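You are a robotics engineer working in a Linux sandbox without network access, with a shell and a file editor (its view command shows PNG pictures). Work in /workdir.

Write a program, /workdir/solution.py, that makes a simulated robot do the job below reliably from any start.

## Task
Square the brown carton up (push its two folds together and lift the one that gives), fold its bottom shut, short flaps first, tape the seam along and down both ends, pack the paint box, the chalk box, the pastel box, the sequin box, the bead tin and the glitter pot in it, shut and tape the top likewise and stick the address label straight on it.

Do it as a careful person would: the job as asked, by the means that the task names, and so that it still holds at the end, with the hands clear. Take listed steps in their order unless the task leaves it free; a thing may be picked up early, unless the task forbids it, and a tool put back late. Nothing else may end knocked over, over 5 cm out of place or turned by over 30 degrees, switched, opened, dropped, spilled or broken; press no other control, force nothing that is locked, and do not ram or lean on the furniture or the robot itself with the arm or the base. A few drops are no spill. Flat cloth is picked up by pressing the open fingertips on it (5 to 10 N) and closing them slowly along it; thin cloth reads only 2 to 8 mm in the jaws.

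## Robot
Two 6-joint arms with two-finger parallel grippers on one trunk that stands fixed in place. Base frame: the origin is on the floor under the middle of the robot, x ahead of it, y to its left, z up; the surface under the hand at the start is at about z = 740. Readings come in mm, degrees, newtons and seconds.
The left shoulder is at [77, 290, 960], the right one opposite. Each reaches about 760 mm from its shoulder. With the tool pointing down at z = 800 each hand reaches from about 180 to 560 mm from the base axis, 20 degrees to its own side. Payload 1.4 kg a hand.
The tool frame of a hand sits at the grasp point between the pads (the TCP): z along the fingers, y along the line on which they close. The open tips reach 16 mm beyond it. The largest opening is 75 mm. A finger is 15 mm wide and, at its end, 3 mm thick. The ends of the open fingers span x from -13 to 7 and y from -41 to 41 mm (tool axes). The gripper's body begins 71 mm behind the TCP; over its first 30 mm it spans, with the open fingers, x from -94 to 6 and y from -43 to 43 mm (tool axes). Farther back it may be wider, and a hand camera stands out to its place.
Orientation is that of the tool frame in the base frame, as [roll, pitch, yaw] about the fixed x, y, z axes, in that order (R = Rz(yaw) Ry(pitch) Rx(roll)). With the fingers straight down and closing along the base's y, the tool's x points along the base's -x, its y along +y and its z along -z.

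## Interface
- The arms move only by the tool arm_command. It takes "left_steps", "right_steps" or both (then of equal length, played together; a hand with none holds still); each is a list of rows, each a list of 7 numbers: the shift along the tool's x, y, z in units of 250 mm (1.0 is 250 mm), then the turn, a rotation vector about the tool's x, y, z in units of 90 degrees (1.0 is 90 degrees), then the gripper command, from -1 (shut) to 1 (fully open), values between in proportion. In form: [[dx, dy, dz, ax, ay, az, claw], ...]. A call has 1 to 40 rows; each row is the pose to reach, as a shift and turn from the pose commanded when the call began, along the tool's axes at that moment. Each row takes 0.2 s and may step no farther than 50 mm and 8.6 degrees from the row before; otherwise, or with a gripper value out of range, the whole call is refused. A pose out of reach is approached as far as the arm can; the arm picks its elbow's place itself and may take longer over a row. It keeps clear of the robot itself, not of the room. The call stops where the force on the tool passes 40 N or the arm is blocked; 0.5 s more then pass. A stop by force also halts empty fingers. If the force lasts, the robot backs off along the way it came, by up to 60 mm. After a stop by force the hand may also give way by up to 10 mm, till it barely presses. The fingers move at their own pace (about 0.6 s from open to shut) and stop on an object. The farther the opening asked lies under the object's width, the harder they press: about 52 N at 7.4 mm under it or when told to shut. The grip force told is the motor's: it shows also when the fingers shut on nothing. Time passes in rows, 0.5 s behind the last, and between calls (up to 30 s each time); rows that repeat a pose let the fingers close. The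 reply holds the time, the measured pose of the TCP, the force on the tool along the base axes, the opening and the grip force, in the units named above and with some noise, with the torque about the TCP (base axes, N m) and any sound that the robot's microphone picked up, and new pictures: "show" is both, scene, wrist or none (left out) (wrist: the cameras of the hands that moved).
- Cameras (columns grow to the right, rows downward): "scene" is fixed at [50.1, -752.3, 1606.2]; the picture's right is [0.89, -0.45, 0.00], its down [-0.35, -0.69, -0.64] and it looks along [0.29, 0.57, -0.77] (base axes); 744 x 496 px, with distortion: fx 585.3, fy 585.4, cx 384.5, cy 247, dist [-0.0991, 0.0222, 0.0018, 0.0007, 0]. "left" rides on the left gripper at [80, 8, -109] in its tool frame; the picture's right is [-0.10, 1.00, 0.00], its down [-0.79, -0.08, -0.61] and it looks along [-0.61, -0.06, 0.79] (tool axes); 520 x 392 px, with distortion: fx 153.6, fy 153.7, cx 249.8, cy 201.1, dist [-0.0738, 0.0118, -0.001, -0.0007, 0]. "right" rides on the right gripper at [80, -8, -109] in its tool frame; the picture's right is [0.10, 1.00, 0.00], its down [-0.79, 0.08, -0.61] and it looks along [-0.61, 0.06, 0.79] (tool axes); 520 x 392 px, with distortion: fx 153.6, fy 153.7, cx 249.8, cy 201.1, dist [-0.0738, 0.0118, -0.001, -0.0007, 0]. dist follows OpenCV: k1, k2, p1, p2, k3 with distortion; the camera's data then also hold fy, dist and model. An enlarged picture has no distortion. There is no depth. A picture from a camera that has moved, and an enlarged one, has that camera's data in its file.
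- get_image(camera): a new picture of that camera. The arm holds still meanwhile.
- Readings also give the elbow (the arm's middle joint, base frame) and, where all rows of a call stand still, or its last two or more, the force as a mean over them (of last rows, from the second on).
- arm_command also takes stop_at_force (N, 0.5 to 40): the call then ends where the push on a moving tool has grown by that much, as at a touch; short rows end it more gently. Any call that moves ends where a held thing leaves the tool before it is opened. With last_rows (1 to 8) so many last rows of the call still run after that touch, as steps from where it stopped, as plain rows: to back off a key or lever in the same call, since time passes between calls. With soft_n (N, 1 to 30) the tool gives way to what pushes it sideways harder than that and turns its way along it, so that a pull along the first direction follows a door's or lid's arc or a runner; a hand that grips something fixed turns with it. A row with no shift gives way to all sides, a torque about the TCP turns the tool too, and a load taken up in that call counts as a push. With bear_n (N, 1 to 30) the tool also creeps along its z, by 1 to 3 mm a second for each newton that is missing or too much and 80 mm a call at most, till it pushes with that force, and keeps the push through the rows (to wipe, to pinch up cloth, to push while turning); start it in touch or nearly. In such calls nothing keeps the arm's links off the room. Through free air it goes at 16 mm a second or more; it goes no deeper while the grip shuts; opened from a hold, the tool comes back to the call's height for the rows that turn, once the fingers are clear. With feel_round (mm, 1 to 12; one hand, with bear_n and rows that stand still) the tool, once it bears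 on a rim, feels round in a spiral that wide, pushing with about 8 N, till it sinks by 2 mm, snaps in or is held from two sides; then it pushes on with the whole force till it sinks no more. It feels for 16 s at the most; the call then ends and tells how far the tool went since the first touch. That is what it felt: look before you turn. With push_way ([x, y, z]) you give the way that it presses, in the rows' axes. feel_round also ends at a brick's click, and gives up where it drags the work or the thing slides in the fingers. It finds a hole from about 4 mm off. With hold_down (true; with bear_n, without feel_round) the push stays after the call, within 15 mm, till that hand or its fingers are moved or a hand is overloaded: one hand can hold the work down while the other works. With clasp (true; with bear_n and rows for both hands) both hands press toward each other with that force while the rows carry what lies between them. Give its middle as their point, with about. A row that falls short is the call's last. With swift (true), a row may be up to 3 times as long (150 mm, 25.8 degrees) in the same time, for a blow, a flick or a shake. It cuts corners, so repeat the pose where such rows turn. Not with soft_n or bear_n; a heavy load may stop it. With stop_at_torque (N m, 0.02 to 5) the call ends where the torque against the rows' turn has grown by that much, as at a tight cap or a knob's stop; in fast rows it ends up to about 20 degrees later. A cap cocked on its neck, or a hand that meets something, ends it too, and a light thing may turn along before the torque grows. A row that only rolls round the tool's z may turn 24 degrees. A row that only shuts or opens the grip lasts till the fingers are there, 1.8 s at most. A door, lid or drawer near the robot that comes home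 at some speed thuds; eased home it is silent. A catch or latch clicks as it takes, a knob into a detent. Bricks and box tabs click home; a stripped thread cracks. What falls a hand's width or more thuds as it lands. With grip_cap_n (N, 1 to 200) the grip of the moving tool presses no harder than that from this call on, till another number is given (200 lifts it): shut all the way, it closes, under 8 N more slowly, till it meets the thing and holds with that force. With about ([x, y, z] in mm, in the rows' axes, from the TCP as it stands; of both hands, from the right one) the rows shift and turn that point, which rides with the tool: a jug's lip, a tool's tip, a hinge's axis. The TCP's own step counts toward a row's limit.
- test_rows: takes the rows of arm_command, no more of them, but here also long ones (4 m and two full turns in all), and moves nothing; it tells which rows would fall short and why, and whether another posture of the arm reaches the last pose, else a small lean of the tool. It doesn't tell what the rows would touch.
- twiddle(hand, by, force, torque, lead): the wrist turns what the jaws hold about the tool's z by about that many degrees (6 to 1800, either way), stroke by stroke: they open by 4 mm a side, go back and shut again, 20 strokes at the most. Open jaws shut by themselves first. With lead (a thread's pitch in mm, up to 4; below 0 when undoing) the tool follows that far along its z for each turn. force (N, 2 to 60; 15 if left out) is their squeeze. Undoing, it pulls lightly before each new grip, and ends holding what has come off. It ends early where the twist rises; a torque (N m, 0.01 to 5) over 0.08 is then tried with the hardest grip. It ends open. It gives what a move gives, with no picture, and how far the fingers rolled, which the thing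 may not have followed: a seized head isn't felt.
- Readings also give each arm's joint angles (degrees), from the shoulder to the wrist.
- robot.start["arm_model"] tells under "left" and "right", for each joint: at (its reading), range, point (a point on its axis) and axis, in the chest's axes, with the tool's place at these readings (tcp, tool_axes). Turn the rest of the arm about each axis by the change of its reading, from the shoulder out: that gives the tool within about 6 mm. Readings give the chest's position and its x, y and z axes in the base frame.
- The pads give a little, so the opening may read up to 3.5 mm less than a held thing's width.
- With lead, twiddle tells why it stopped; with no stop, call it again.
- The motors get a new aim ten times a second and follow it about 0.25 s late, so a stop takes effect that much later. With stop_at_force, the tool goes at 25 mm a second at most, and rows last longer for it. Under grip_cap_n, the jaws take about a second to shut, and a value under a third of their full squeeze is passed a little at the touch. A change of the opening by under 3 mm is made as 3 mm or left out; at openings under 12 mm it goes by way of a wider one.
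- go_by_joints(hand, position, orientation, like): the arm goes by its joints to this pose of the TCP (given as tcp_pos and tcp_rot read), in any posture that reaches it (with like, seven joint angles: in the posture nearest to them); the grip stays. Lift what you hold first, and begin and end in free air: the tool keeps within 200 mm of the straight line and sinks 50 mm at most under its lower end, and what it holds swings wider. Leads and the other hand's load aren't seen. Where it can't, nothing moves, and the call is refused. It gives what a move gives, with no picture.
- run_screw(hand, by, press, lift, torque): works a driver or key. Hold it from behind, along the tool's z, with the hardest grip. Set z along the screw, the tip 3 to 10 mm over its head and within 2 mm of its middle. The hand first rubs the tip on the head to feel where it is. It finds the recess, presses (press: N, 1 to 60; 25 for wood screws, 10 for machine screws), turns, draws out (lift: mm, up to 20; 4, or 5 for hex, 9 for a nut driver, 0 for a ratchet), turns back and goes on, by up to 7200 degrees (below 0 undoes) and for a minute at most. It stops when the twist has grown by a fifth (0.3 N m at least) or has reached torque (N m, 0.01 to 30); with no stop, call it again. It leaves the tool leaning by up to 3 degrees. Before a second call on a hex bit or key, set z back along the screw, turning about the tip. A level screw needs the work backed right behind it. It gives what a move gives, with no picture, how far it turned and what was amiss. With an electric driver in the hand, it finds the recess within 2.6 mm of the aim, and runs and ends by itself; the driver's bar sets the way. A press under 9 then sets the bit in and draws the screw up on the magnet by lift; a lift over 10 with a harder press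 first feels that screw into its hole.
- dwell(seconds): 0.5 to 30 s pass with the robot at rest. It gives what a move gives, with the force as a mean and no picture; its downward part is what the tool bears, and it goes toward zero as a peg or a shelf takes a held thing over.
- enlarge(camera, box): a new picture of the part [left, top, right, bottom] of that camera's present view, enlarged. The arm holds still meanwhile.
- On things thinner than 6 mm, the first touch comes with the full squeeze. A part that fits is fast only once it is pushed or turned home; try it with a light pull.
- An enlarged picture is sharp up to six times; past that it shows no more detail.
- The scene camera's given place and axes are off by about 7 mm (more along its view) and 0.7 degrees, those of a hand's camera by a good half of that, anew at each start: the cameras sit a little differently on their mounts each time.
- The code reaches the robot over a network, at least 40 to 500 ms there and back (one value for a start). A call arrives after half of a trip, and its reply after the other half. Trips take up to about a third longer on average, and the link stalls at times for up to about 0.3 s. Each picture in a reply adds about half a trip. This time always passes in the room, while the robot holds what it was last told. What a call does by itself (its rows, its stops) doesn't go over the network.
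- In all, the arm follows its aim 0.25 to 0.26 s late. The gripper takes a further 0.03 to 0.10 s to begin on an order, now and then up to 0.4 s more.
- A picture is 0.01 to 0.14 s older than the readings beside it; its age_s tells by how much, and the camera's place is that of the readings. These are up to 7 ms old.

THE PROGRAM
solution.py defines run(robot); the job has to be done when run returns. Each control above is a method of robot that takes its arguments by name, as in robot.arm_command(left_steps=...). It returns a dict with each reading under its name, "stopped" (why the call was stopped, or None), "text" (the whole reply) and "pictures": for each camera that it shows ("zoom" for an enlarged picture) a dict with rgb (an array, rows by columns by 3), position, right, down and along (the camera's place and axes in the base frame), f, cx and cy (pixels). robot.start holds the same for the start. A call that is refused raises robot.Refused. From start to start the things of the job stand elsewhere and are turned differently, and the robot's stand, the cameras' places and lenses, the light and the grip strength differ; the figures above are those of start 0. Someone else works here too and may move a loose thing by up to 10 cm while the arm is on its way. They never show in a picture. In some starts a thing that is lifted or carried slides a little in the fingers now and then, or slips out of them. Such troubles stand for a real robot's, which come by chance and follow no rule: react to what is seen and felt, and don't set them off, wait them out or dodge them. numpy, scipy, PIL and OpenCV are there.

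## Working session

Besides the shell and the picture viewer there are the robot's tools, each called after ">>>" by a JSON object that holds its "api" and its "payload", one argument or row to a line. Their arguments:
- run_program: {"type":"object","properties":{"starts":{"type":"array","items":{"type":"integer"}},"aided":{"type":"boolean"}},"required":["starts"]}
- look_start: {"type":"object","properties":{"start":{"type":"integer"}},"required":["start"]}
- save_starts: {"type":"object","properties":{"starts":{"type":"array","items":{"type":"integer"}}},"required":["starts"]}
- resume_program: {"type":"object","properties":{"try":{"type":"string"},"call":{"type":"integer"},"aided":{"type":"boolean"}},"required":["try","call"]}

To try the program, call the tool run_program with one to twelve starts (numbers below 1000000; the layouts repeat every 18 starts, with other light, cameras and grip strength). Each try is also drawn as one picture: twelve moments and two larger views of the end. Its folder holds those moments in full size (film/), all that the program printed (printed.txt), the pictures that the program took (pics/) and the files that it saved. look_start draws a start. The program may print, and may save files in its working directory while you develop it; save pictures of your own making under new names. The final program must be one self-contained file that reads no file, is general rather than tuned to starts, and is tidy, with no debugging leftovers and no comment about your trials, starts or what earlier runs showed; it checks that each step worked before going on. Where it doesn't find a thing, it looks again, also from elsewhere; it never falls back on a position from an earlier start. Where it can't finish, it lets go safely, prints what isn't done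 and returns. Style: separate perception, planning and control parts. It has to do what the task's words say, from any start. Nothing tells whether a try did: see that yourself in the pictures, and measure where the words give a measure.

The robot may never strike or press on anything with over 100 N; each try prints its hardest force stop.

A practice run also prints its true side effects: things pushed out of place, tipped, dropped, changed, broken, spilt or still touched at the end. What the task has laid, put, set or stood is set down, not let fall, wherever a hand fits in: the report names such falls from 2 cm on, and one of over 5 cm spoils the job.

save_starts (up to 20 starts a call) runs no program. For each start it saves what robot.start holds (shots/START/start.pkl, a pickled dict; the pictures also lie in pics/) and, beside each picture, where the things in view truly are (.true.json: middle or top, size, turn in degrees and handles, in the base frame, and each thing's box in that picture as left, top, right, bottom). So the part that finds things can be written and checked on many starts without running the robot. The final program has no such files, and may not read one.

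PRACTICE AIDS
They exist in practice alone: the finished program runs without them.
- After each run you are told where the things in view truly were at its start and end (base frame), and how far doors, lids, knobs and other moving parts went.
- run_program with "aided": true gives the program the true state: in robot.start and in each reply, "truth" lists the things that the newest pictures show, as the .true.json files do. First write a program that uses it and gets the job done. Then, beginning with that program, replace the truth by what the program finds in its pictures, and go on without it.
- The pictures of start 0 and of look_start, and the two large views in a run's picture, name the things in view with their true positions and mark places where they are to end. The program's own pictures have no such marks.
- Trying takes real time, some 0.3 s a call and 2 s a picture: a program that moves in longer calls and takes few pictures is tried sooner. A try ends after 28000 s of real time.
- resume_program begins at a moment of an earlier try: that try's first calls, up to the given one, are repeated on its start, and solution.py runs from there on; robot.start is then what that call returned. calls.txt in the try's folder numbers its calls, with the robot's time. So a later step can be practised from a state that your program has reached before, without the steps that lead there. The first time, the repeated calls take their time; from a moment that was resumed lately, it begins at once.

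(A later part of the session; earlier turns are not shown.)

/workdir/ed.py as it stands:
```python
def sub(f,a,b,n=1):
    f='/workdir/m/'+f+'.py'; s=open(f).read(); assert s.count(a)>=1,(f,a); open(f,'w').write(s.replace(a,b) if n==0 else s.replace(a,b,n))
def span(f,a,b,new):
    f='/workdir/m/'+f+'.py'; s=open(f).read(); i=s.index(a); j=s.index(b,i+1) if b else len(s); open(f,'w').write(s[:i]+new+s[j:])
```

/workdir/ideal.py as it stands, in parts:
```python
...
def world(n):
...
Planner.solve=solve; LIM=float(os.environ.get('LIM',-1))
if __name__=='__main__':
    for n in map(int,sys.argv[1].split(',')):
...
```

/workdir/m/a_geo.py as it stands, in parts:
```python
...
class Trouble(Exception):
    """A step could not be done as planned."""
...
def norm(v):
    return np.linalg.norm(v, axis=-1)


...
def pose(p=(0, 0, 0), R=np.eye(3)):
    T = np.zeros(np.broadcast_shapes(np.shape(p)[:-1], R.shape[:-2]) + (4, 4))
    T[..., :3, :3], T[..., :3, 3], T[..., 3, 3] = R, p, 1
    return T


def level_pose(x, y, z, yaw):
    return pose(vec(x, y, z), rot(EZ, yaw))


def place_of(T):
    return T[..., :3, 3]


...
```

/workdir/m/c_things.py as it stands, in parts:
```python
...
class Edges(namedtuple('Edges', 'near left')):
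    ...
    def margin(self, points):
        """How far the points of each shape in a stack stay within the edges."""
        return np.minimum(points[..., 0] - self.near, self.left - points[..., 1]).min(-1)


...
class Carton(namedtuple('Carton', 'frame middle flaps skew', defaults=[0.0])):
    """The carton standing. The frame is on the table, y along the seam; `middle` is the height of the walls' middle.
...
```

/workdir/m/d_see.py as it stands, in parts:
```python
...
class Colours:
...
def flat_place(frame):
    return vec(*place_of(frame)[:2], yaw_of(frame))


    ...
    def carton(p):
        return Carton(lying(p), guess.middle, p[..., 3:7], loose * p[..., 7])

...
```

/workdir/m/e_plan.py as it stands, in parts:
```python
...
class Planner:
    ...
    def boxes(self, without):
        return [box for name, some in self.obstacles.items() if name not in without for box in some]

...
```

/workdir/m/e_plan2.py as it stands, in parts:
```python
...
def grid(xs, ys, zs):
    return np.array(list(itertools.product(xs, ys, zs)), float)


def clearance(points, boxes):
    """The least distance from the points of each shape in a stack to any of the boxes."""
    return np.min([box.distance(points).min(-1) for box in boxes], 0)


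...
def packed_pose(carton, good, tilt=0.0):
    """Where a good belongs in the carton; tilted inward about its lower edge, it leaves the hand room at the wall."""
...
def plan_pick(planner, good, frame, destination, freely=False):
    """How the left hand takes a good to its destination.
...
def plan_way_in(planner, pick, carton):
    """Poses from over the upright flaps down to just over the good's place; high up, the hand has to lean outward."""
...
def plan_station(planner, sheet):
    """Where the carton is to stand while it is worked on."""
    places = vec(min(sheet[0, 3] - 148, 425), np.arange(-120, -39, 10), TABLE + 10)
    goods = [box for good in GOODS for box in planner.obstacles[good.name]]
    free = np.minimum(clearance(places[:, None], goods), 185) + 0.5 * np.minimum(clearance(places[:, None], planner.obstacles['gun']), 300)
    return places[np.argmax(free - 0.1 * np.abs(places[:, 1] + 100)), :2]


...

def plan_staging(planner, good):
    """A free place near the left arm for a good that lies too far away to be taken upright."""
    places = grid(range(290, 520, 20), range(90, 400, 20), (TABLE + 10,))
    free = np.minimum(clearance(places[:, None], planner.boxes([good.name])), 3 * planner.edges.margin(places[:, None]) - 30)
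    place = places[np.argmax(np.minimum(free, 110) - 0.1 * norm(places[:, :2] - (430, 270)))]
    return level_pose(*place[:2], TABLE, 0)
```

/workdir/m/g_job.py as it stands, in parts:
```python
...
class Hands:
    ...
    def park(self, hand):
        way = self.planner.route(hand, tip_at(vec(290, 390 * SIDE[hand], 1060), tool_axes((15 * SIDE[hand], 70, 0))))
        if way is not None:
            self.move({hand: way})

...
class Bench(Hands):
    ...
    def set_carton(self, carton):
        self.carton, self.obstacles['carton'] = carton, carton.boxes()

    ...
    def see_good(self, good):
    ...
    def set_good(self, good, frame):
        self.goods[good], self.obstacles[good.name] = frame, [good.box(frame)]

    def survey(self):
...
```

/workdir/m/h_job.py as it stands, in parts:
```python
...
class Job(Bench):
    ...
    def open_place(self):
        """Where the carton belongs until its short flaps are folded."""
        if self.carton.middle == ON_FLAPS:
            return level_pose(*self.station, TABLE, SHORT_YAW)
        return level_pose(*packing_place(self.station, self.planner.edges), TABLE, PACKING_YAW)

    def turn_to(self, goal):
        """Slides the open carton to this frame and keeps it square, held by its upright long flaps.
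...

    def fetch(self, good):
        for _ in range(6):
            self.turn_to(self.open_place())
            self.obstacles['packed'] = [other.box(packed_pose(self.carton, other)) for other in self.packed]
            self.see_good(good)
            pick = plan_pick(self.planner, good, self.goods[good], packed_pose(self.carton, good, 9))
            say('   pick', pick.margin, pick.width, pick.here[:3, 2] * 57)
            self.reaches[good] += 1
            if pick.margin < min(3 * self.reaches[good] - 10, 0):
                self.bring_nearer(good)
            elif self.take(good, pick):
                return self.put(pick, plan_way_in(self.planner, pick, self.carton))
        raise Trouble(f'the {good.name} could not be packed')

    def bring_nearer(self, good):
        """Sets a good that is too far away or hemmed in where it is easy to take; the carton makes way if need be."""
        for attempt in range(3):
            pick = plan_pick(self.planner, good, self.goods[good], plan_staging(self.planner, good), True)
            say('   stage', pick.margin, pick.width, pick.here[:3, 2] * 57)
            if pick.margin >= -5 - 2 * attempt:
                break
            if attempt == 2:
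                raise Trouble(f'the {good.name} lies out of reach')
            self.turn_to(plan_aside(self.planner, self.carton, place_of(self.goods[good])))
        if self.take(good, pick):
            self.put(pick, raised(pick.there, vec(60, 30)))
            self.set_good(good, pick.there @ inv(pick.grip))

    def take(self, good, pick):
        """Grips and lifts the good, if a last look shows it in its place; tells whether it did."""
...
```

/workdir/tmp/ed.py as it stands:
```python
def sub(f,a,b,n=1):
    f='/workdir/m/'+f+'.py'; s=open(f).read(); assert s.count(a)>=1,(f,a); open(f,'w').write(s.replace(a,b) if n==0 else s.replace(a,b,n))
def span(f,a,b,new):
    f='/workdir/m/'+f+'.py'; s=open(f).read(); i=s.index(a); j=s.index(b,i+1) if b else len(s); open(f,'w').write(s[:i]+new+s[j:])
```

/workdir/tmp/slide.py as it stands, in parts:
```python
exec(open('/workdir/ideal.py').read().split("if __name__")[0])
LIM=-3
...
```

```bash
cd /workdir && ./py - <<'E'
from ed import *
span('e_plan2',"def plan_staging",None,'''def plan_staging(planner, good):
    """A free place near the left arm for a good that cannot be taken upright where it lies."""
    places = grid(range(320, 501, 15), range(90, 400, 15), (TABLE + 10,))
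    free = np.minimum(clearance(places[:, None], planner.boxes([good.name])), 3 * planner.edges.margin(places[:, None]) - 30)
    place = places[np.argmax(np.minimum(free, 100) - 0.1 * norm(places[:, :2] - (420, 270)))]
    return level_pose(*place[:2], TABLE, 0)
''')
E
cat > tmp/dbg13.py <<'E'
exec(open('/workdir/ideal.py').read().split("if __name__")[0])
LIM=-6
for n in map(int,sys.argv[1].split(',')):
  job,R=world(n); STEP=n; job.survey(); job.station=plan_station(job.planner,job.sheet)
  job.set_carton(Carton(pose(),ON_BOTTOM,np.zeros(4))); job.set_carton(job.carton._replace(frame=job.open_place())); job.park('left'); job.park('right')
  job.obstacles[GOODS[0].name]=[]; job.packed=[GOODS[0]]
  p=plan_staging(job.planner,GOODS[1]); print(n,'chalk',flat_place(job.goods[GOODS[1]]),'stage',flat_place(p),clearance(place_of(p)[None,None]+10*EZ,job.planner.boxes([GOODS[1].name])),job.planner.edges.left)
  try: job.fetch(GOODS[1])
  except Exception as e: print(repr(e))
E
(timeout 500 ./py tmp/dbg13.py 0,14,9 > tmp/i1.txt 2>&1 & timeout 500 ./py tmp/dbg13.py 13,11,6,1 > tmp/i2.txt 2>&1; wait; cut -c1-200 tmp/i1.txt tmp/i2.txt)
```

```text
0 chalk [224. 132. 129.] stage [350. 165.   0.] [103.5] 310.0
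0    pick -24.5212457931777 52 [ -1.5   1.9 -56.9]
0    stage -24.50720724517084 52 [  0.1   3.3 -56.9]
0    stage 12.36695155862715 52 [-11.2  12.7 -54.4]
14 chalk [222. 117. -20.] stage [395. 150.   0.] [102.8] 315.0
14    pick -8.045266673083992 52 [ -8.3   3.  -56.3]
14    stage 0.4033330173008274 52 [-15.1  -2.5 -54.9]
9 chalk [ 270.  192. -172.] stage [425. 195.   0.] [104.8] 365.0
13 chalk [205. 190. -68.] stage [320. 225.   0.] [75.5] 365.0
13    pick -15.195961774501221 52 [ -4.8  11.9 -55.5]
13    stage -10.20061426749825 52 [ -8.7  25.2 -50.4]
13    stage -7.0821949196577165 52 [ -9.1  27.4 -49.2]
13    stage -4.4907509395785645 52 [-18.4  27.1 -46.7]
13    pick -9.30391141967749 52 [ 10.1   7.5 -55.6]
13    stage 0.4178254546684812 52 [ 12.6   2.1 -55.6]
13    stage 16.660491214847255 52 [ -1.2  -0.1 -57. ]
13    stage 17.69943123536413 52 [  1.5   2.8 -56.9]
13    stage 24.9935523477038 52 [  2.   -0.1 -57. ]
13    stage 25.635898869714673 52 [  2.8  -0.3 -56.9]
Trouble('the chalk box could not be packed')
11 chalk [229. 241.  13.] stage [395. 225.   0.] [99.6] 465.0
11    pick -9.60029783890123 52 [ -6.   -1.4 -56.7]
11    stage 13.664369762309533 52 [-17.   -3.5 -54.3]
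6 chalk [263. 326. 122.] stage [380. 270.   0.] [101.4] 515.0
1 chalk [485. 208.  10.] stage [440. 270.   0.] [111.7] 315.0
```

```bash
cd /workdir && cat > tmp/dbg14.py <<'E'
exec(open('/workdir/ideal.py').read().split("if __name__")[0])
LIM=-6
n=13
job,R=world(n); STEP=n; job.survey(); job.station=plan_station(job.planner,job.sheet)
job.set_carton(Carton(pose(),ON_BOTTOM,np.zeros(4))); job.set_carton(job.carton._replace(frame=job.open_place())); job.park('left'); job.park('right')
job.obstacles[GOODS[0].name]=[]; job.packed=[GOODS[0]]; g=GOODS[1]
for k in GOODS: job.obstacles[k.name]=[]
for x,y in ((290,230),(320,225),(350,165),(350,225),(380,270),(420,200),(470,200),(490,300)):
    print((x,y),[round(plan_pick(job.planner,g,level_pose(x,y,TABLE,a),packed_pose(job.carton,g,9)).margin) for a in range(0,180,30)])
E
./py tmp/dbg14.py
```

```text
(290, 230) [-4, -4, -4, -4, -4, -4]
(320, 225) [-4, -4, -4, -4, -4, -4]
(350, 165) [-4, -4, -4, -4, -12, -4]
(350, 225) [-4, -4, -4, -4, -4, -4]
(380, 270) [-4, -4, -4, -4, -4, -4]
(420, 200) [-4, -4, -4, -4, -4, -4]
(470, 200) [-4, -4, -4, -4, -4, -4]
(490, 300) [-4, -4, -4, -4, -4, -4]
```

```bash
cd /workdir && ./py - <<'E'
from ed import *
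span('h_job',"    def fetch(self, good):","    def bring_nearer",'''    def fetch(self, good):
        """A grip that leaves little room is tried twice at the most; then the good is first set where it is easier to take."""
        for _ in range(6):
            self.turn_to(self.open_place())
            self.obstacles['packed'] = [other.box(packed_pose(self.carton, other)) for other in self.packed]
            self.see_good(good)
            pick = plan_pick(self.planner, good, self.goods[good], packed_pose(self.carton, good, 9))
            say('   pick', pick.margin, pick.width, pick.here[:3, 2] * 57)
            self.reaches[good] += 1
            if pick.margin < min(3 * self.reaches[good] - 11, 0):
                self.bring_nearer(good)
            elif self.take(good, pick):
                return self.put(pick, plan_way_in(self.planner, pick, self.carton))
        raise Trouble(f'the {good.name} could not be packed')

''')
sub('h_job',"            self.set_good(good, pick.there @ inv(pick.grip))\n","            self.set_good(good, pick.there @ inv(pick.grip))\n            self.reaches[good] = 0\n")
sub('h_job','"""A grip that leaves little room is tried twice at the most; then the good is first set where it is easier to take."""','"""The less room a grip leaves, the fewer times it is tried before the good is set where it is easier to take."""')
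sub('e_plan2',"grid(range(320, 501, 15)","grid(range(335, 501, 15)")
E
./mk exp/soft.py; cat exp/soft.py; cat S
```

```text
07:46:41
_ct=Job.check_tape; _pack=Job.pack
def ct(self):
    _ct(self); snap(self, place_of(raised(self.carton.frame, self.carton.top)), 330)
Job.check_tape=ct
def experiment(job): job.attempt('take the hands clear', job.stand_back)
#!/bin/bash
# ./S run [start] : steps and troubles
cd /workdir; for d in runs/$(printf %03d $1)_start${2:-*}; do echo "#### $d"; grep "^==\|TROUBLE\|REFUSED\|  ! .*\(stopped\|reach\|thud\|left the\)" $d/dev.txt | sed "s/ real [0-9]*//; s/'attempt:[0-9]*', //; s/the readings are from.*//; s/== \([0-9]*\) .* call/==\1/; s/ t [0-9]*//; s/'//g" | cut -c1-${W:-150} | awk '/^==/{printf "%s; ", $0; n=1; next}{if(n)print ""; n=0; print}END{print ""}'; done
```

>>> {"api": "run_program", "payload": {
  "starts": [72,79,80,83,85,86,88,75,87],
  "aided": true
}}

```text
start 72: the program ran to its end; ended at 2007 s after 783 calls; force stops 0; side effects: none; picture: runs/092_start72/film.png
truly, at the start (base frame, mm): brown carton middle [262.0, -102.0, 742.0], turned -89.0 degrees; paint box middle [388.0, 121.0, 754.0], turned -3.0 degrees; brown carton inside top [218.0, -103.0, 828.0], turned -89.0 degrees; chalk box middle [224.0, 132.0, 751.0], turned 129.0 degrees; pastel box middle [233.0, 252.0, 750.0], turned 140.0 degrees; sequin box middle [472.0, 220.0, 752.0], turned -160.0 degrees; bead tin middle [609.0, 115.0, 752.0], turned 107.0 degrees; glitter pot middle [499.0, 135.0, 756.0], turned 63.0 degrees; address label middle [602.0, -460.0, 815.0], turned -83.0 degrees; brown carton left top flap middle [351.0, -65.0, 749.0], turned to 0.0 degrees (shut 90.0, open 0.0); brown carton left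 wall middle [261.0, -67.0, 749.0], turned to 2.0 degrees (shut 90.0, open 0.0); brown carton front top flap middle [356.0, -100.0, 742.0], turned to 0.0 degrees (shut 90.0, open 0.0); brown carton left bottom flap middle [171.0, -69.0, 749.0], turned to 0.0 degrees (shut 90.0, open 0.0); brown carton front bottom flap middle [168.0, -105.0, 742.0], turned to 0.0 degrees (shut 90.0, open 0.0); brown carton back top flap middle [360.0, -270.0, 752.0], turned to 0.0 degrees (shut 90.0, open 0.0); brown carton back wall middle [266.0, -272.0, 752.0], turned to 178.0 degrees (shut 90.0, open 0.0)
truly, at the end (base frame, mm): brown carton middle [473.0, -90.0, 792.0], turned -114.0 degrees; paint box middle [424.0, -70.0, 761.0], turned -115.0 degrees; brown carton inside top [393.0, -55.0, 748.0], turned -114.0 degrees; chalk box middle [356.0, -45.0, 758.0], turned -115.0 degrees; pastel box middle [361.0, -41.0, 779.0], turned -116.0 degrees; sequin box middle [426.0, -71.0, 787.0], turned 68.0 degrees; bead tin middle [421.0, -73.0, 811.0], turned -145.0 degrees; glitter pot middle [363.0, -42.0, 805.0], turned 118.0 degrees; address label middle [426.0, -72.0, 845.0], turned -23.0 degrees; red tape gun middle [333.0, -510.0, 769.0], turned 11.0 degrees; wooden gift tray middle [249.0, 480.0, 755.0], turned -90.0 degrees; brown carton right top flap middle [361.0, -128.0, 839.0], turned to 90.0 degrees (shut 90.0, open 0.0); brown carton right wall middle [344.0, -168.0, 792.0], turned to 89.1 degrees (shut 90.0, open 0.0); brown carton front top flap middle [433.0, -73.0, 843.0], turned to 90.3 degrees (shut 90.0, open 0.0); needle case middle [351.0, 658.0, 763.0], turned 90.0 degrees; brown carton back top flap middle [352.0, -40.0, 843.0], turned to 89.8 degrees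 (shut 90.0, open 0.0)
truly, parts that move: brown carton left top flap turns from 90 (shut) to 0 (open) degrees: 0 at the start, 0 to 145.8 on the way, 90 at the end; brown carton left wall turns from 90 (shut) to 0 (open) degrees: 2 at the start, 2 to 103.4 on the way, 89.1 at the end; brown carton front top flap turns from 90 (shut) to 0 (open) degrees: 0 at the start, -1.5 to 90.3 on the way, 90.3 at the end; brown carton left bottom flap turns from 90 (shut) to 0 (open) degrees: 0 at the start, 0 to 143.4 on the way, 89.7 at the end; brown carton front bottom flap turns from 90 (shut) to 0 (open) degrees: 0 at the start, 0 to 90.3 on the way, 90 at the end; brown carton back top flap turns from 90 (shut) to 0 (open) degrees: 0 at the start, -1 to 90.3 on the way, 89.8 at the end; brown carton back wall turns from 90 (shut) to 0 (open) degrees: 178 at the start, 45 to 178 on the way, 90.9 at the end; brown carton right top flap turns from 90 (shut) to 0 (open) degrees: -0 at the start, -0 to 143.3 on the way, 90 at the end

start 79: the program ran to its end; ended at 1743 s after 772 calls; force stops 0; side effects: none; picture: runs/092_start79/film.png
truly, at the start (base frame, mm): brown carton middle [470.0, -42.0, 742.0], turned -87.0 degrees; paint box middle [556.0, 174.0, 754.0], turned -70.0 degrees; brown carton inside top [425.0, -45.0, 828.0], turned -87.0 degrees; chalk box middle [367.0, 170.0, 751.0], turned -1.0 degrees; pastel box middle [470.0, 276.0, 750.0], turned 9.0 degrees; sequin box middle [727.0, 240.0, 752.0], turned -93.0 degrees; bead tin middle [591.0, 286.0, 752.0], turned -29.0 degrees; glitter pot middle [358.0, 301.0, 756.0], turned -168.0 degrees; address label middle [749.0, -414.0, 815.0], turned -75.0 degrees; brown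 carton front bottom flap middle [376.0, -47.0, 742.0], turned to 0.0 degrees (shut 90.0, open 0.0); brown carton back bottom flap middle [385.0, -217.0, 752.0], turned to 0.0 degrees (shut 90.0, open 0.0); wooden gift tray middle [400.0, 530.0, 755.0], turned -90.0 degrees; brown carton left bottom flap middle [378.0, -12.0, 749.0], turned to 0.0 degrees (shut 90.0, open 0.0); ribbon roll middle [270.0, 708.0, 753.0], turned 90.0 degrees; brown carton back wall middle [479.0, -212.0, 752.0], turned to 178.0 degrees (shut 90.0, open 0.0); brown carton left wall middle [468.0, -7.0, 749.0], turned to 2.0 degrees (shut 90.0, open 0.0)
truly, at the end (base frame, mm): brown carton middle [501.0, -96.0, 792.0], turned -115.0 degrees; paint box middle [451.0, -80.0, 761.0], turned -118.0 degrees; brown carton inside top [422.0, -60.0, 748.0], turned -115.0 degrees; chalk box middle [387.0, -47.0, 758.0], turned 62.0 degrees; pastel box middle [389.0, -48.0, 779.0], turned 61.0 degrees; glitter pot middle [392.0, -48.0, 805.0], turned -108.0 degrees; address label middle [455.0, -79.0, 845.0], turned -25.0 degrees; brown carton right top flap middle [388.0, -132.0, 839.0], turned to 90.0 degrees (shut 90.0, open 0.0); brown carton right wall middle [370.0, -171.0, 792.0], turned to 89.2 degrees (shut 90.0, open 0.0); wooden gift tray middle [400.0, 530.0, 755.0], turned -90.0 degrees; red tape gun middle [511.0, -397.0, 769.0], turned 10.0 degrees; brown carton front top flap middle [461.0, -78.0, 843.0], turned to 90.3 degrees (shut 90.0, open 0.0); brown carton back top flap middle [381.0, -43.0, 843.0], turned to 89.9 degrees (shut 90.0, open 0.0)
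truly, parts that move: brown carton front bottom flap turns from 90 (shut) to 0 (open) degrees: 0 at the start, 0 to 90.3 on the way, 90 at the end; brown carton back bottom flap turns from 90 (shut) to 0 (open) degrees: 0 at the start, -0.1 to 90.3 on the way, 90 at the end; brown carton left bottom flap turns from 90 (shut) to 0 (open) degrees: 0 at the start, 0 to 146 on the way, 89.7 at the end; brown carton back wall turns from 90 (shut) to 0 (open) degrees: 178 at the start, 45 to 178 on the way, 90.8 at the end; brown carton left wall turns from 90 (shut) to 0 (open) degrees: 2 at the start, 2 to 106.5 on the way, 89.2 at the end; brown carton front top flap turns from 90 (shut) to 0 (open) degrees: 0 at the start, -1.5 to 90.3 on the way, 90.3 at the end; brown carton back top flap turns from 90 (shut) to 0 (open) degrees: 0 at the start, 0 to 90.3 on the way, 89.9 at the end; brown carton left top flap turns from 90 (shut) to 0 (open) degrees: 0 at the start, 0 to 146.8 on the way, 90 at the end
Trying to pack the paint box: the left hand does not hold what it should

start 80: the program ran to its end; ended at 2021 s after 890 calls; force stops 0; side effects: none; picture: runs/092_start80/film.png
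truly, at the start (base frame, mm): paint box middle [500.0, 355.0, 754.0], turned 68.0 degrees; brown carton inside top [440.0, 50.0, 828.0], turned -79.0 degrees; chalk box middle [375.0, 247.0, 751.0], turned 169.0 degrees; pastel box middle [397.0, 373.0, 750.0], turned -131.0 degrees; sequin box middle [677.0, 294.0, 752.0], turned -21.0 degrees; bead tin middle [630.0, 412.0, 752.0], turned -94.0 degrees; glitter pot middle [584.0, 270.0, 756.0], turned 101.0 degrees; address label middle [723.0, -356.0, 815.0], turned -96.0 degrees; brown carton back bottom flap middle [423.0, -127.0, 752.0], turned to 0.0 degrees (shut 90.0, open 0.0); brown carton front bottom flap middle [391.0, 40.0, 742.0], turned to 0.0 degrees (shut 90.0, open 0.0); brown carton left bottom flap middle [388.0, 75.0, 749.0], turned to 0.0 degrees (shut 90.0, open 0.0); brown carton right bottom flap middle [434.0, -160.0, 745.0], turned to -0.0 degrees (shut 90.0, open 0.0); brown carton back wall middle [515.0, -109.0, 752.0], turned to 178.0 degrees (shut 90.0, open 0.0); brown carton left wall middle [477.0, 92.0, 749.0], turned to 2.0 degrees (shut 90.0, open 0.0); brown carton right wall middle [522.0, -144.0, 745.0], turned to 2.0 degrees (shut 90.0, open 0.0); brown carton left top flap middle [565.0, 109.0, 749.0], turned to 0.0 degrees (shut 90.0, open 0.0)
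truly, at the end (base frame, mm): brown carton middle [505.0, -78.0, 792.0], turned -117.0 degrees; paint box middle [456.0, -57.0, 761.0], turned 59.0 degrees; brown carton inside top [428.0, -39.0, 748.0], turned -117.0 degrees; chalk box middle [394.0, -25.0, 758.0], turned -119.0 degrees; pastel box middle [394.0, -26.0, 779.0], turned -118.0 degrees; sequin box middle [457.0, -57.0, 787.0], turned 62.0 degrees; glitter pot middle [396.0, -28.0, 805.0], turned -79.0 degrees; address label middle [802.0, -346.0, 815.0], turned -53.0 degrees; label feeder middle [790.0, -356.0, 777.0], turned -83.0 degrees; red tape gun middle [494.0, -344.0, 769.0], turned 22.0 degrees; brown carton back top flap middle [387.0, -23.0, 843.0], turned to 90.0 degrees (shut 90.0, open 0.0); brown carton left top flap middle [463.0, 29.0, 838.0], turned to 91.2 degrees (shut 90.0, open 0.0); brown carton back wall middle [349.0, -3.0, 792.0], turned to 91.4 degrees (shut 90.0, open 0.0); brown carton front top flap middle [467.0, -59.0, 843.0], turned to 90.3 degrees (shut 90.0, open 0.0); brown carton right top flap middle [391.0, -111.0, 839.0], turned to 90.0 degrees (shut 90.0, open 0.0); carton leaflet middle [788.0, 14.0, 873.0], turned -92.0 degrees
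truly, parts that move: brown carton back bottom flap turns from 90 (shut) to 0 (open) degrees: 0 at the start, 0 to 90.3 on the way, 90 at the end; brown carton front bottom flap turns from 90 (shut) to 0 (open) degrees: 0 at the start, -0.3 to 90.3 on the way, 90 at the end; brown carton left bottom flap turns from 90 (shut) to 0 (open) degrees: 0 at the start, 0 to 147.4 on the way, 89.7 at the end; brown carton right bottom flap turns from 90 (shut) to 0 (open) degrees: -0 at the start, -0 to 144.7 on the way, 89.7 at the end; brown carton back wall turns from 90 (shut) to 0 (open) degrees: 178 at the start, 45 to 178 on the way, 91.4 at the end; brown carton left wall turns from 90 (shut) to 0 (open) degrees: 2 at the start, 2 to 107 on the way, 88.6 at the end; brown carton right wall turns from 90 (shut) to 0 (open) degrees: 2 at the start, 2 to 135 on the way, 88.6 at the end; brown carton left top flap turns from 90 (shut) to 0 (open) degrees: 0 at the start, 0 to 150.2 on the way, 91.2 at the end
Trying to stick the label on: the label is not over the carton
Trying to stick the label on: the label is not over the carton
Trying to stick the label on: the label is not over the carton
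Trying to stick the label on: the right arm has no room to take the label
Trying to stick the label on: the label is not over the carton
Trying to stick the label on: the right arm has no room to take the label

start 83: the program ran to its end; ended at 1666 s after 747 calls; force stops 0; side effects: none; picture: runs/092_start83/film.png
truly, at the start (base frame, mm): brown carton middle [350.0, 25.0, 742.0], turned -88.0 degrees; paint box middle [390.0, 239.0, 754.0], turned -169.0 degrees; brown carton inside top [306.0, 24.0, 828.0], turned -88.0 degrees; chalk box middle [229.0, 241.0, 751.0], turned 13.0 degrees; pastel box middle [320.0, 364.0, 750.0], turned 74.0 degrees; sequin box middle [483.0, 455.0, 752.0], turned 138.0 degrees; bead tin middle [483.0, 326.0, 752.0], turned 76.0 degrees; glitter pot middle [541.0, 254.0, 756.0], turned 174.0 degrees; address label middle [603.0, -360.0, 815.0], turned -90.0 degrees; brown carton back bottom flap middle [261.0, -147.0, 752.0], turned to 0.0 degrees (shut 90.0, open 0.0); brown carton front bottom flap middle [256.0, 23.0, 742.0], turned to 0.0 degrees (shut 90.0, open 0.0); brown carton back wall middle [355.0, -145.0, 752.0], turned to 178.0 degrees (shut 90.0, open 0.0); brown carton left bottom flap middle [259.0, 58.0, 749.0], turned to 0.0 degrees (shut 90.0, open 0.0); brown carton right bottom flap middle [266.0, -182.0, 745.0], turned to -0.0 degrees (shut 90.0, open 0.0); brown carton left wall middle [349.0, 60.0, 749.0], turned to 2.0 degrees (shut 90.0, open 0.0); brown carton back top flap middle [448.0, -142.0, 752.0], turned to 0.0 degrees (shut 90.0, open 0.0)
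truly, at the end (base frame, mm): brown carton middle [486.0, -72.0, 792.0], turned -110.0 degrees; paint box middle [434.0, -60.0, 761.0], turned 68.0 degrees; brown carton inside top [404.0, -42.0, 748.0], turned -110.0 degrees; chalk box middle [371.0, -31.0, 758.0], turned 68.0 degrees; pastel box middle [371.0, -30.0, 779.0], turned 69.0 degrees; sequin box middle [435.0, -61.0, 787.0], turned 69.0 degrees; bead tin middle [434.0, -60.0, 811.0], turned -151.0 degrees; glitter pot middle [370.0, -36.0, 805.0], turned 129.0 degrees; address label middle [436.0, -57.0, 845.0], turned -20.0 degrees; red tape gun middle [355.0, -357.0, 769.0], turned 10.0 degrees; brown carton right top flap middle [375.0, -117.0, 839.0], turned to 90.0 degrees (shut 90.0, open 0.0); brown carton right wall middle [361.0, -158.0, 792.0], turned to 88.4 degrees (shut 90.0, open 0.0); wooden gift tray middle [250.0, 630.0, 755.0], turned -90.0 degrees; brown carton back top flap middle [362.0, -30.0, 843.0], turned to 89.9 degrees (shut 90.0, open 0.0); brown carton front top flap middle [445.0, -57.0, 843.0], turned to 90.3 degrees (shut 90.0, open 0.0)
truly, parts that move: brown carton back bottom flap turns from 90 (shut) to 0 (open) degrees: 0 at the start, -2.8 to 90.3 on the way, 90 at the end; brown carton front bottom flap turns from 90 (shut) to 0 (open) degrees: 0 at the start, -3 to 90.3 on the way, 90 at the end; brown carton back wall turns from 90 (shut) to 0 (open) degrees: 178 at the start, 45 to 178 on the way, 91.6 at the end; brown carton left bottom flap turns from 90 (shut) to 0 (open) degrees: 0 at the start, 0 to 143.5 on the way, 89.7 at the end; brown carton right bottom flap turns from 90 (shut) to 0 (open) degrees: -0 at the start, -0 to 144.9 on the way, 89.7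 at the end; brown carton left wall turns from 90 (shut) to 0 (open) degrees: 2 at the start, 2 to 100.6 on the way, 88.4 at the end; brown carton back top flap turns from 90 (shut) to 0 (open) degrees: 0 at the start, -0.1 to 90.3 on the way, 89.9 at the end; brown carton front top flap turns from 90 (shut) to 0 (open) degrees: 0 at the start, -1.5 to 90.3 on the way, 90.3 at the end
Trying to pack the glitter pot: the left hand does not hold what it should

start 85: the program ran to its end; ended at 3957 s after 1572 calls; force stops 0; side effects: none; picture: runs/092_start85/film.png
truly, at the start (base frame, mm): brown carton middle [297.0, -35.0, 742.0], turned -83.0 degrees; paint box middle [571.0, 250.0, 754.0], turned 89.0 degrees; brown carton inside top [253.0, -40.0, 828.0], turned -83.0 degrees; chalk box middle [205.0, 190.0, 751.0], turned -68.0 degrees; pastel box middle [222.0, 298.0, 750.0], turned 24.0 degrees; sequin box middle [498.0, 208.0, 752.0], turned -178.0 degrees; bead tin middle [422.0, 286.0, 752.0], turned 13.0 degrees; glitter pot middle [413.0, 191.0, 756.0], turned -7.0 degrees; address label middle [602.0, -434.0, 815.0], turned -56.0 degrees; brown carton back wall middle [317.0, -204.0, 752.0], turned to 178.0 degrees (shut 90.0, open 0.0); brown carton left wall middle [293.0, 0.0, 749.0], turned to 2.0 degrees (shut 90.0, open 0.0); brown carton back top flap middle [411.0, -192.0, 752.0], turned to 0.0 degrees (shut 90.0, open 0.0); brown carton front top flap middle [390.0, -24.0, 742.0], turned to 0.0 degrees (shut 90.0, open 0.0); brown carton back bottom flap middle [224.0, -215.0, 752.0], turned to 0.0 degrees (shut 90.0, open 0.0); brown carton right wall middle [322.0, -239.0, 745.0], turned to 2.0 degrees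 (shut 90.0, open 0.0); brown carton front bottom flap middle [204.0, -46.0, 742.0], turned to 0.0 degrees (shut 90.0, open 0.0)
truly, at the end (base frame, mm): brown carton middle [476.0, -44.0, 792.0], turned -116.0 degrees; paint box middle [415.0, -43.0, 760.0], turned 65.0 degrees; brown carton inside top [398.0, -7.0, 748.0], turned -116.0 degrees; chalk box middle [333.0, -65.0, 758.0], turned 66.0 degrees; pastel box middle [362.0, 9.0, 766.0], turned -114.0 degrees; sequin box middle [433.0, -9.0, 784.0], turned 64.0 degrees; bead tin middle [428.0, -13.0, 808.0], turned 147.0 degrees; glitter pot middle [399.0, 99.0, 763.0], turned 21.0 degrees; address label middle [602.0, -434.0, 815.0], turned -56.0 degrees; brown carton back top flap middle [317.0, 26.0, 886.0], turned to -0.0 degrees (shut 90.0, open 0.0); brown carton right top flap middle [346.0, -114.0, 882.0], turned to 7.3 degrees (shut 90.0, open 0.0); brown carton left top flap middle [435.0, 71.0, 866.0], turned to 50.7 degrees (shut 90.0, open 0.0); brown carton front top flap middle [476.0, -44.0, 886.0], turned to 0.2 degrees (shut 90.0, open 0.0); brown carton back wall middle [317.0, 26.0, 792.0], turned to 91.8 degrees (shut 90.0, open 0.0); brown carton right wall middle [344.0, -119.0, 792.0], turned to 88.2 degrees (shut 90.0, open 0.0); brown carton left wall middle [449.0, 101.0, 792.0], turned to 88.2 degrees (shut 90.0, open 0.0)
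truly, parts that move: brown carton back wall turns from 90 (shut) to 0 (open) degrees: 178 at the start, 45 to 178 on the way, 91.8 at the end; brown carton left wall turns from 90 (shut) to 0 (open) degrees: 2 at the start, 2 to 105.6 on the way, 88.2 at the end; brown carton back top flap turns from 90 (shut) to 0 (open) degrees: 0 at the start, -1.3 to 1.1 on the way, -0 at the end; brown carton front top flap turns from 90 (shut) to 0 (open) degrees: 0 at the start, 0 to 1.3 on the way, 0.2 at the end; brown carton back bottom flap turns from 90 (shut) to 0 (open) degrees: 0 at the start, -4.4 to 90.3 on the way, 90 at the end; brown carton right wall turns from 90 (shut) to 0 (open) degrees: 2 at the start, 2 to 135 on the way, 88.2 at the end; brown carton front bottom flap turns from 90 (shut) to 0 (open) degrees: 0 at the start, -3.7 to 90.3 on the way, 90 at the end; brown carton right top flap turns from 90 (shut) to 0 (open) degrees: -0 at the start, -0 to 19.6 on the way, 7.3 at the end
Trying to pack the chalk box: the left hand does not hold what it should
Trying to fold the short top flaps: the short flaps do not stay down
Trying to fold the short top flaps: the short flaps do not stay down
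Trying to fold the short top flaps: the short flaps do not stay down
Trying to fold the short top flaps: the short flaps do not stay down
Trying to fold the short top flaps: the short flaps do not stay down
Trying to fold the short top flaps: the short flaps do not stay down

start 86: the program ran to its end; ended at 1928 s after 778 calls; force stops 0; side effects: order sequins broken; picture: runs/092_start86/film.png
truly, at the start (base frame, mm): brown carton middle [348.0, -80.0, 742.0], turned -90.0 degrees; paint box middle [408.0, 126.0, 754.0], turned 124.0 degrees; brown carton inside top [303.0, -80.0, 828.0], turned -90.0 degrees; chalk box middle [222.0, 117.0, 751.0], turned -20.0 degrees; pastel box middle [289.0, 243.0, 750.0], turned -47.0 degrees; sequin box middle [556.0, 249.0, 752.0], turned -107.0 degrees; bead tin middle [531.0, 148.0, 752.0], turned 17.0 degrees; glitter pot middle [480.0, 271.0, 756.0], turned -25.0 degrees; address label middle [603.0, -510.0, 815.0], turned -90.0 degrees; brown carton left wall middle [348.0, -45.0, 749.0], turned to 2.0 degrees (shut 90.0, open 0.0); brown carton front bottom flap middle [254.0, -80.0, 742.0], turned to 0.0 degrees (shut 90.0, open 0.0); wooden gift tray middle [249.0, 480.0, 755.0], turned -90.0 degrees; brown carton left bottom flap middle [258.0, -45.0, 749.0], turned to 0.0 degrees (shut 90.0, open 0.0); needle case middle [351.0, 658.0, 763.0], turned 90.0 degrees; round tape measure middle [294.0, 658.0, 752.0], turned 90.0 degrees; button pot middle [410.0, 658.0, 763.0], turned 90.0 degrees
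truly, at the end (base frame, mm): brown carton middle [475.0, -95.0, 792.0], turned -114.0 degrees; paint box middle [427.0, -73.0, 761.0], turned 62.0 degrees; brown carton inside top [396.0, -59.0, 748.0], turned -114.0 degrees; chalk box middle [362.0, -46.0, 758.0], turned 63.0 degrees; pastel box middle [365.0, -45.0, 779.0], turned 61.0 degrees; sequin box middle [426.0, -80.0, 787.0], turned 66.0 degrees; bead tin middle [426.0, -74.0, 811.0], turned -8.0 degrees; glitter pot middle [366.0, -47.0, 805.0], turned 49.0 degrees; address label middle [428.0, -77.0, 845.0], turned -24.0 degrees; red tape gun middle [354.0, -511.0, 769.0], turned 9.0 degrees; wooden gift tray middle [249.0, 480.0, 755.0], turned -90.0 degrees; brown carton right top flap middle [363.0, -132.0, 839.0], turned to 90.0 degrees (shut 90.0, open 0.0); brown carton right wall middle [346.0, -171.0, 792.0], turned to 89.2 degrees (shut 90.0, open 0.0); brown carton front top flap middle [436.0, -77.0, 843.0], turned to 90.3 degrees (shut 90.0, open 0.0); brown carton back top flap middle [356.0, -43.0, 843.0], turned to 89.9 degrees (shut 90.0, open 0.0); needle case middle [351.0, 658.0, 763.0], turned 90.0 degrees
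truly, parts that move: brown carton left wall turns from 90 (shut) to 0 (open) degrees: 2 at the start, 2 to 106.6 on the way, 89.2 at the end; brown carton front bottom flap turns from 90 (shut) to 0 (open) degrees: 0 at the start, -0.4 to 90.3 on the way, 90 at the end; brown carton left bottom flap turns from 90 (shut) to 0 (open) degrees: 0 at the start, 0 to 144.7 on the way, 89.7 at the end; brown carton back wall turns from 90 (shut) to 0 (open) degrees: 178 at the start, 45 to 178 on the way, 90.8 at the end; brown carton back bottom flap turns from 90 (shut) to 0 (open) degrees: 0 at the start, 0 to 90.3 on the way, 90 at the end; brown carton left top flap turns from 90 (shut) to 0 (open) degrees: 0 at the start, 0 to 148.4 on the way, 90.3 at the end; brown carton front top flap turns from 90 (shut) to 0 (open) degrees: 0 at the start, -1.5 to 90.3 on the way, 90.3 at the end; brown carton back top flap turns from 90 (shut) to 0 (open) degrees: 0 at the start, -1.3 to 90.3 on the way, 89.9 at the end
Trying to pack the chalk box: a move was stopped: stopped in row 2 (left hand): the arm was blocked (hand on something outside); the commanded pose is now the measured one

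start 88: the program ran to its end; ended at 2600 s after 1048 calls; force stops 0; side effects: none; picture: runs/092_start88/film.png
truly, at the start (base frame, mm): paint box middle [418.0, 191.0, 754.0], turned -6.0 degrees; brown carton inside top [352.0, 18.0, 828.0], turned -98.0 degrees; chalk box middle [450.0, 357.0, 751.0], turned 171.0 degrees; pastel box middle [329.0, 294.0, 750.0], turned -166.0 degrees; sequin box middle [528.0, 240.0, 752.0], turned -170.0 degrees; bead tin middle [557.0, 329.0, 752.0], turned 28.0 degrees; glitter pot middle [644.0, 314.0, 756.0], turned -148.0 degrees; address label middle [730.0, -405.0, 815.0], turned -105.0 degrees; brown carton front bottom flap middle [304.0, 24.0, 742.0], turned to 0.0 degrees (shut 90.0, open 0.0); brown carton left bottom flap middle [312.0, 59.0, 749.0], turned to 0.0 degrees (shut 90.0, open 0.0); brown carton back bottom flap middle [281.0, -144.0, 752.0], turned to 0.0 degrees (shut 90.0, open 0.0); brown carton left wall middle [401.0, 47.0, 749.0], turned to 2.0 degrees (shut 90.0, open 0.0); brown carton right bottom flap middle [280.0, -180.0, 745.0], turned to -0.0 degrees (shut 90.0, open 0.0); brown carton back wall middle [374.0, -157.0, 752.0], turned to 178.0 degrees (shut 90.0, open 0.0); brown carton right wall middle [370.0, -192.0, 745.0], turned to 2.0 degrees (shut 90.0, open 0.0); brown carton left top flap middle [490.0, 35.0, 749.0], turned to 0.0 degrees (shut 90.0, open 0.0)
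truly, at the end (base frame, mm): brown carton middle [499.0, -79.0, 792.0], turned -116.0 degrees; paint box middle [448.0, -60.0, 761.0], turned -118.0 degrees; brown carton inside top [422.0, -40.0, 748.0], turned -116.0 degrees; chalk box middle [385.0, -30.0, 758.0], turned -119.0 degrees; pastel box middle [386.0, -31.0, 779.0], turned -119.0 degrees; sequin box middle [448.0, -66.0, 787.0], turned 63.0 degrees; bead tin middle [445.0, -64.0, 811.0], turned 156.0 degrees; glitter pot middle [386.0, -35.0, 805.0], turned -44.0 degrees; address label middle [452.0, -61.0, 845.0], turned -26.0 degrees; brown carton right top flap middle [384.0, -113.0, 839.0], turned to 90.0 degrees (shut 90.0, open 0.0); brown carton right wall middle [366.0, -152.0, 792.0], turned to 87.7 degrees (shut 90.0, open 0.0); red tape gun middle [496.0, -398.0, 769.0], turned -5.0 degrees; wooden gift tray middle [349.0, 580.0, 755.0], turned -90.0 degrees; brown carton front top flap middle [461.0, -59.0, 843.0], turned to 90.3 degrees (shut 90.0, open 0.0); brown carton back top flap middle [380.0, -27.0, 843.0], turned to 89.8 degrees (shut 90.0, open 0.0)
truly, parts that move: brown carton front bottom flap turns from 90 (shut) to 0 (open) degrees: 0 at the start, -2 to 90.3 on the way, 90 at the end; brown carton left bottom flap turns from 90 (shut) to 0 (open) degrees: 0 at the start, 0 to 144.8 on the way, 89.7 at the end; brown carton back bottom flap turns from 90 (shut) to 0 (open) degrees: 0 at the start, -7.4 to 90.3 on the way, 90 at the end; brown carton left wall turns from 90 (shut) to 0 (open) degrees: 2 at the start, 2 to 106.1 on the way, 87.7 at the end; brown carton right bottom flap turns from 90 (shut) to 0 (open) degrees: -0 at the start, -1 to 147 on the way,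 89.7 at the end; brown carton back wall turns from 90 (shut) to 0 (open) degrees: 178 at the start, 45 to 178 on the way, 92.3 at the end; brown carton right wall turns from 90 (shut) to 0 (open) degrees: 2 at the start, 2 to 135 on the way, 87.7 at the end; brown carton left top flap turns from 90 (shut) to 0 (open) degrees: 0 at the start, 0 to 144.1 on the way, 90 at the end
Trying to fold the short bottom flaps: the fingers missed the flap
Trying to pack the pastel box: a move was stopped: stopped in row 6 (left hand): the held thing left the tool; the commanded pose is now the measured one
Trying to tape the top: the roller is caught
Trying to tape the top: the roller is caught
Trying to tape the top: a move was stopped: stopped in row 11 (right hand): the held thing left the tool; the commanded pose is now the measured one
Trying to put the tape gun back: a move was stopped: stopped in row 7 (right hand): the held thing left the tool; the commanded pose is now the measured one
Trying to stick the label on: a move was stopped: stopped in row 17 (right hand): the arm was blocked; the commanded pose is now the measured one

start 75: the program ran to its end; ended at 1708 s after 753 calls; force stops 0; side effects: none; picture: runs/092_start75/film.png
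truly, at the start (base frame, mm): brown carton middle [392.0, 69.0, 742.0], turned -82.0 degrees; paint box middle [536.0, 273.0, 754.0], turned 88.0 degrees; brown carton inside top [348.0, 63.0, 828.0], turned -82.0 degrees; chalk box middle [374.0, 247.0, 751.0], turned -2.0 degrees; pastel box middle [426.0, 363.0, 750.0], turned -40.0 degrees; sequin box middle [384.0, 454.0, 752.0], turned -22.0 degrees; bead tin middle [543.0, 376.0, 752.0], turned -118.0 degrees; glitter pot middle [692.0, 393.0, 756.0], turned -40.0 degrees; address label middle [711.0, -349.0, 815.0], turned -59.0 degrees; brown carton back bottom flap middle [323.0, -112.0, 752.0], turned to 0.0 degrees (shut 90.0, open 0.0); brown carton front bottom flap middle [299.0, 56.0, 742.0], turned to 0.0 degrees (shut 90.0, open 0.0); brown carton left bottom flap middle [298.0, 91.0, 749.0], turned to 0.0 degrees (shut 90.0, open 0.0); brown carton right bottom flap middle [332.0, -147.0, 745.0], turned to -0.0 degrees (shut 90.0, open 0.0); wooden gift tray middle [349.0, 630.0, 755.0], turned -90.0 degrees; brown carton back wall middle [416.0, -99.0, 752.0], turned to 178.0 degrees (shut 90.0, open 0.0); brown carton left wall middle [387.0, 104.0, 749.0], turned to 2.0 degrees (shut 90.0, open 0.0)
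truly, at the end (base frame, mm): brown carton middle [505.0, -74.0, 792.0], turned -114.0 degrees; paint box middle [452.0, -60.0, 761.0], turned -115.0 degrees; brown carton inside top [426.0, -39.0, 748.0], turned -114.0 degrees; chalk box middle [390.0, -27.0, 758.0], turned 65.0 degrees; pastel box middle [390.0, -26.0, 779.0], turned 63.0 degrees; sequin box middle [453.0, -60.0, 787.0], turned -114.0 degrees; address label middle [459.0, -59.0, 845.0], turned -24.0 degrees; red tape gun middle [432.0, -377.0, 769.0], turned 10.0 degrees; brown carton right top flap middle [392.0, -112.0, 839.0], turned to 90.0 degrees (shut 90.0, open 0.0); brown carton right wall middle [375.0, -152.0, 792.0], turned to 88.2 degrees (shut 90.0, open 0.0); wooden gift tray middle [349.0, 630.0, 755.0], turned -90.0 degrees; brown carton back top flap middle [384.0, -26.0, 843.0], turned to 89.9 degrees (shut 90.0, open 0.0); brown carton front top flap middle [466.0, -57.0, 843.0], turned to 90.3 degrees (shut 90.0, open 0.0)
truly, parts that move: brown carton back bottom flap turns from 90 (shut) to 0 (open) degrees: 0 at the start, 0 to 90.3 on the way, 90 at the end; brown carton front bottom flap turns from 90 (shut) to 0 (open) degrees: 0 at the start, 0 to 90.3 on the way, 90 at the end; brown carton left bottom flap turns from 90 (shut) to 0 (open) degrees: 0 at the start, 0 to 145.2 on the way, 89.7 at the end; brown carton right bottom flap turns from 90 (shut) to 0 (open) degrees: -0 at the start, -0 to 144.1 on the way, 89.7 at the end; brown carton back wall turns from 90 (shut) to 0 (open) degrees: 178 at the start, 45 to 178 on the way, 91.8 at the end; brown carton left wall turns from 90 (shut) to 0 (open) degrees: 2 at the start, 2 to 103.2 on the way, 88.2 at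 the end; brown carton right wall turns from 90 (shut) to 0 (open) degrees: 2 at the start, 2 to 135 on the way, 88.2 at the end; brown carton back top flap turns from 90 (shut) to 0 (open) degrees: 0 at the start, -0.7 to 90.3 on the way, 89.9 at the end

start 87: the program ran to its end; ended at 1693 s after 764 calls; force stops 0; side effects: none; picture: runs/092_start87/film.png
truly, at the start (base frame, mm): brown carton middle [402.0, 7.0, 742.0], turned -93.0 degrees; paint box middle [505.0, 337.0, 754.0], turned -78.0 degrees; brown carton inside top [357.0, 10.0, 828.0], turned -93.0 degrees; chalk box middle [399.0, 219.0, 751.0], turned 22.0 degrees; pastel box middle [320.0, 392.0, 750.0], turned -50.0 degrees; sequin box middle [541.0, 222.0, 752.0], turned -72.0 degrees; bead tin middle [726.0, 271.0, 752.0], turned 151.0 degrees; glitter pot middle [419.0, 316.0, 756.0], turned -179.0 degrees; address label middle [663.0, -336.0, 815.0], turned -88.0 degrees; brown carton front bottom flap middle [308.0, 12.0, 742.0], turned to 0.0 degrees (shut 90.0, open 0.0); brown carton left bottom flap middle [314.0, 47.0, 749.0], turned to 0.0 degrees (shut 90.0, open 0.0); brown carton back bottom flap middle [299.0, -157.0, 752.0], turned to 0.0 degrees (shut 90.0, open 0.0); brown carton left wall middle [404.0, 42.0, 749.0], turned to 2.0 degrees (shut 90.0, open 0.0); brown carton back wall middle [393.0, -162.0, 752.0], turned to 178.0 degrees (shut 90.0, open 0.0); brown carton front top flap middle [496.0, 2.0, 742.0], turned to 0.0 degrees (shut 90.0, open 0.0); brown carton left top flap middle [494.0, 38.0, 749.0], turned to 0.0 degrees (shut 90.0, open 0.0)
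truly, at the end (base frame, mm): brown carton middle [506.0, -62.0, 792.0], turned -112.0 degrees; paint box middle [455.0, -44.0, 761.0], turned 66.0 degrees; brown carton inside top [426.0, -29.0, 748.0], turned -112.0 degrees; chalk box middle [390.0, -18.0, 758.0], turned 68.0 degrees; pastel box middle [391.0, -17.0, 779.0], turned -115.0 degrees; sequin box middle [454.0, -47.0, 787.0], turned -112.0 degrees; bead tin middle [453.0, -49.0, 811.0], turned 166.0 degrees; glitter pot middle [391.0, -18.0, 805.0], turned 131.0 degrees; address label middle [458.0, -48.0, 845.0], turned -22.0 degrees; red tape gun middle [451.0, -371.0, 769.0], turned 11.0 degrees; wooden gift tray middle [349.0, 580.0, 755.0], turned -90.0 degrees; brown carton right top flap middle [393.0, -104.0, 839.0], turned to 90.0 degrees (shut 90.0, open 0.0); brown carton right wall middle [378.0, -145.0, 792.0], turned to 87.7 degrees (shut 90.0, open 0.0); brown carton back top flap middle [383.0, -19.0, 843.0], turned to 89.9 degrees (shut 90.0, open 0.0)
truly, parts that move: brown carton front bottom flap turns from 90 (shut) to 0 (open) degrees: 0 at the start, 0 to 90.3 on the way, 90 at the end; brown carton left bottom flap turns from 90 (shut) to 0 (open) degrees: 0 at the start, 0 to 147.4 on the way, 89.7 at the end; brown carton back bottom flap turns from 90 (shut) to 0 (open) degrees: 0 at the start, 0 to 90.3 on the way, 90 at the end; brown carton left wall turns from 90 (shut) to 0 (open) degrees: 2 at the start, 2 to 100.9 on the way, 87.7 at the end; brown carton back wall turns from 90 (shut) to 0 (open) degrees: 178 at the start, 45 to 178 on the way, 92.3 at the end; brown carton front top flap turns from 90 (shut) to 0 (open) degrees: 0 at the start, -1.5 to 90.3 on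 the way, 90.3 at the end; brown carton left top flap turns from 90 (shut) to 0 (open) degrees: 0 at the start, 0 to 143.8 on the way, 90 at the end; brown carton back top flap turns from 90 (shut) to 0 (open) degrees: 0 at the start, -0.6 to 90.3 on the way, 89.9 at the end
Trying to pack the chalk box: a move was stopped: stopped in row 9 (left hand): the held thing left the tool; the commanded pose is now the measured one
```

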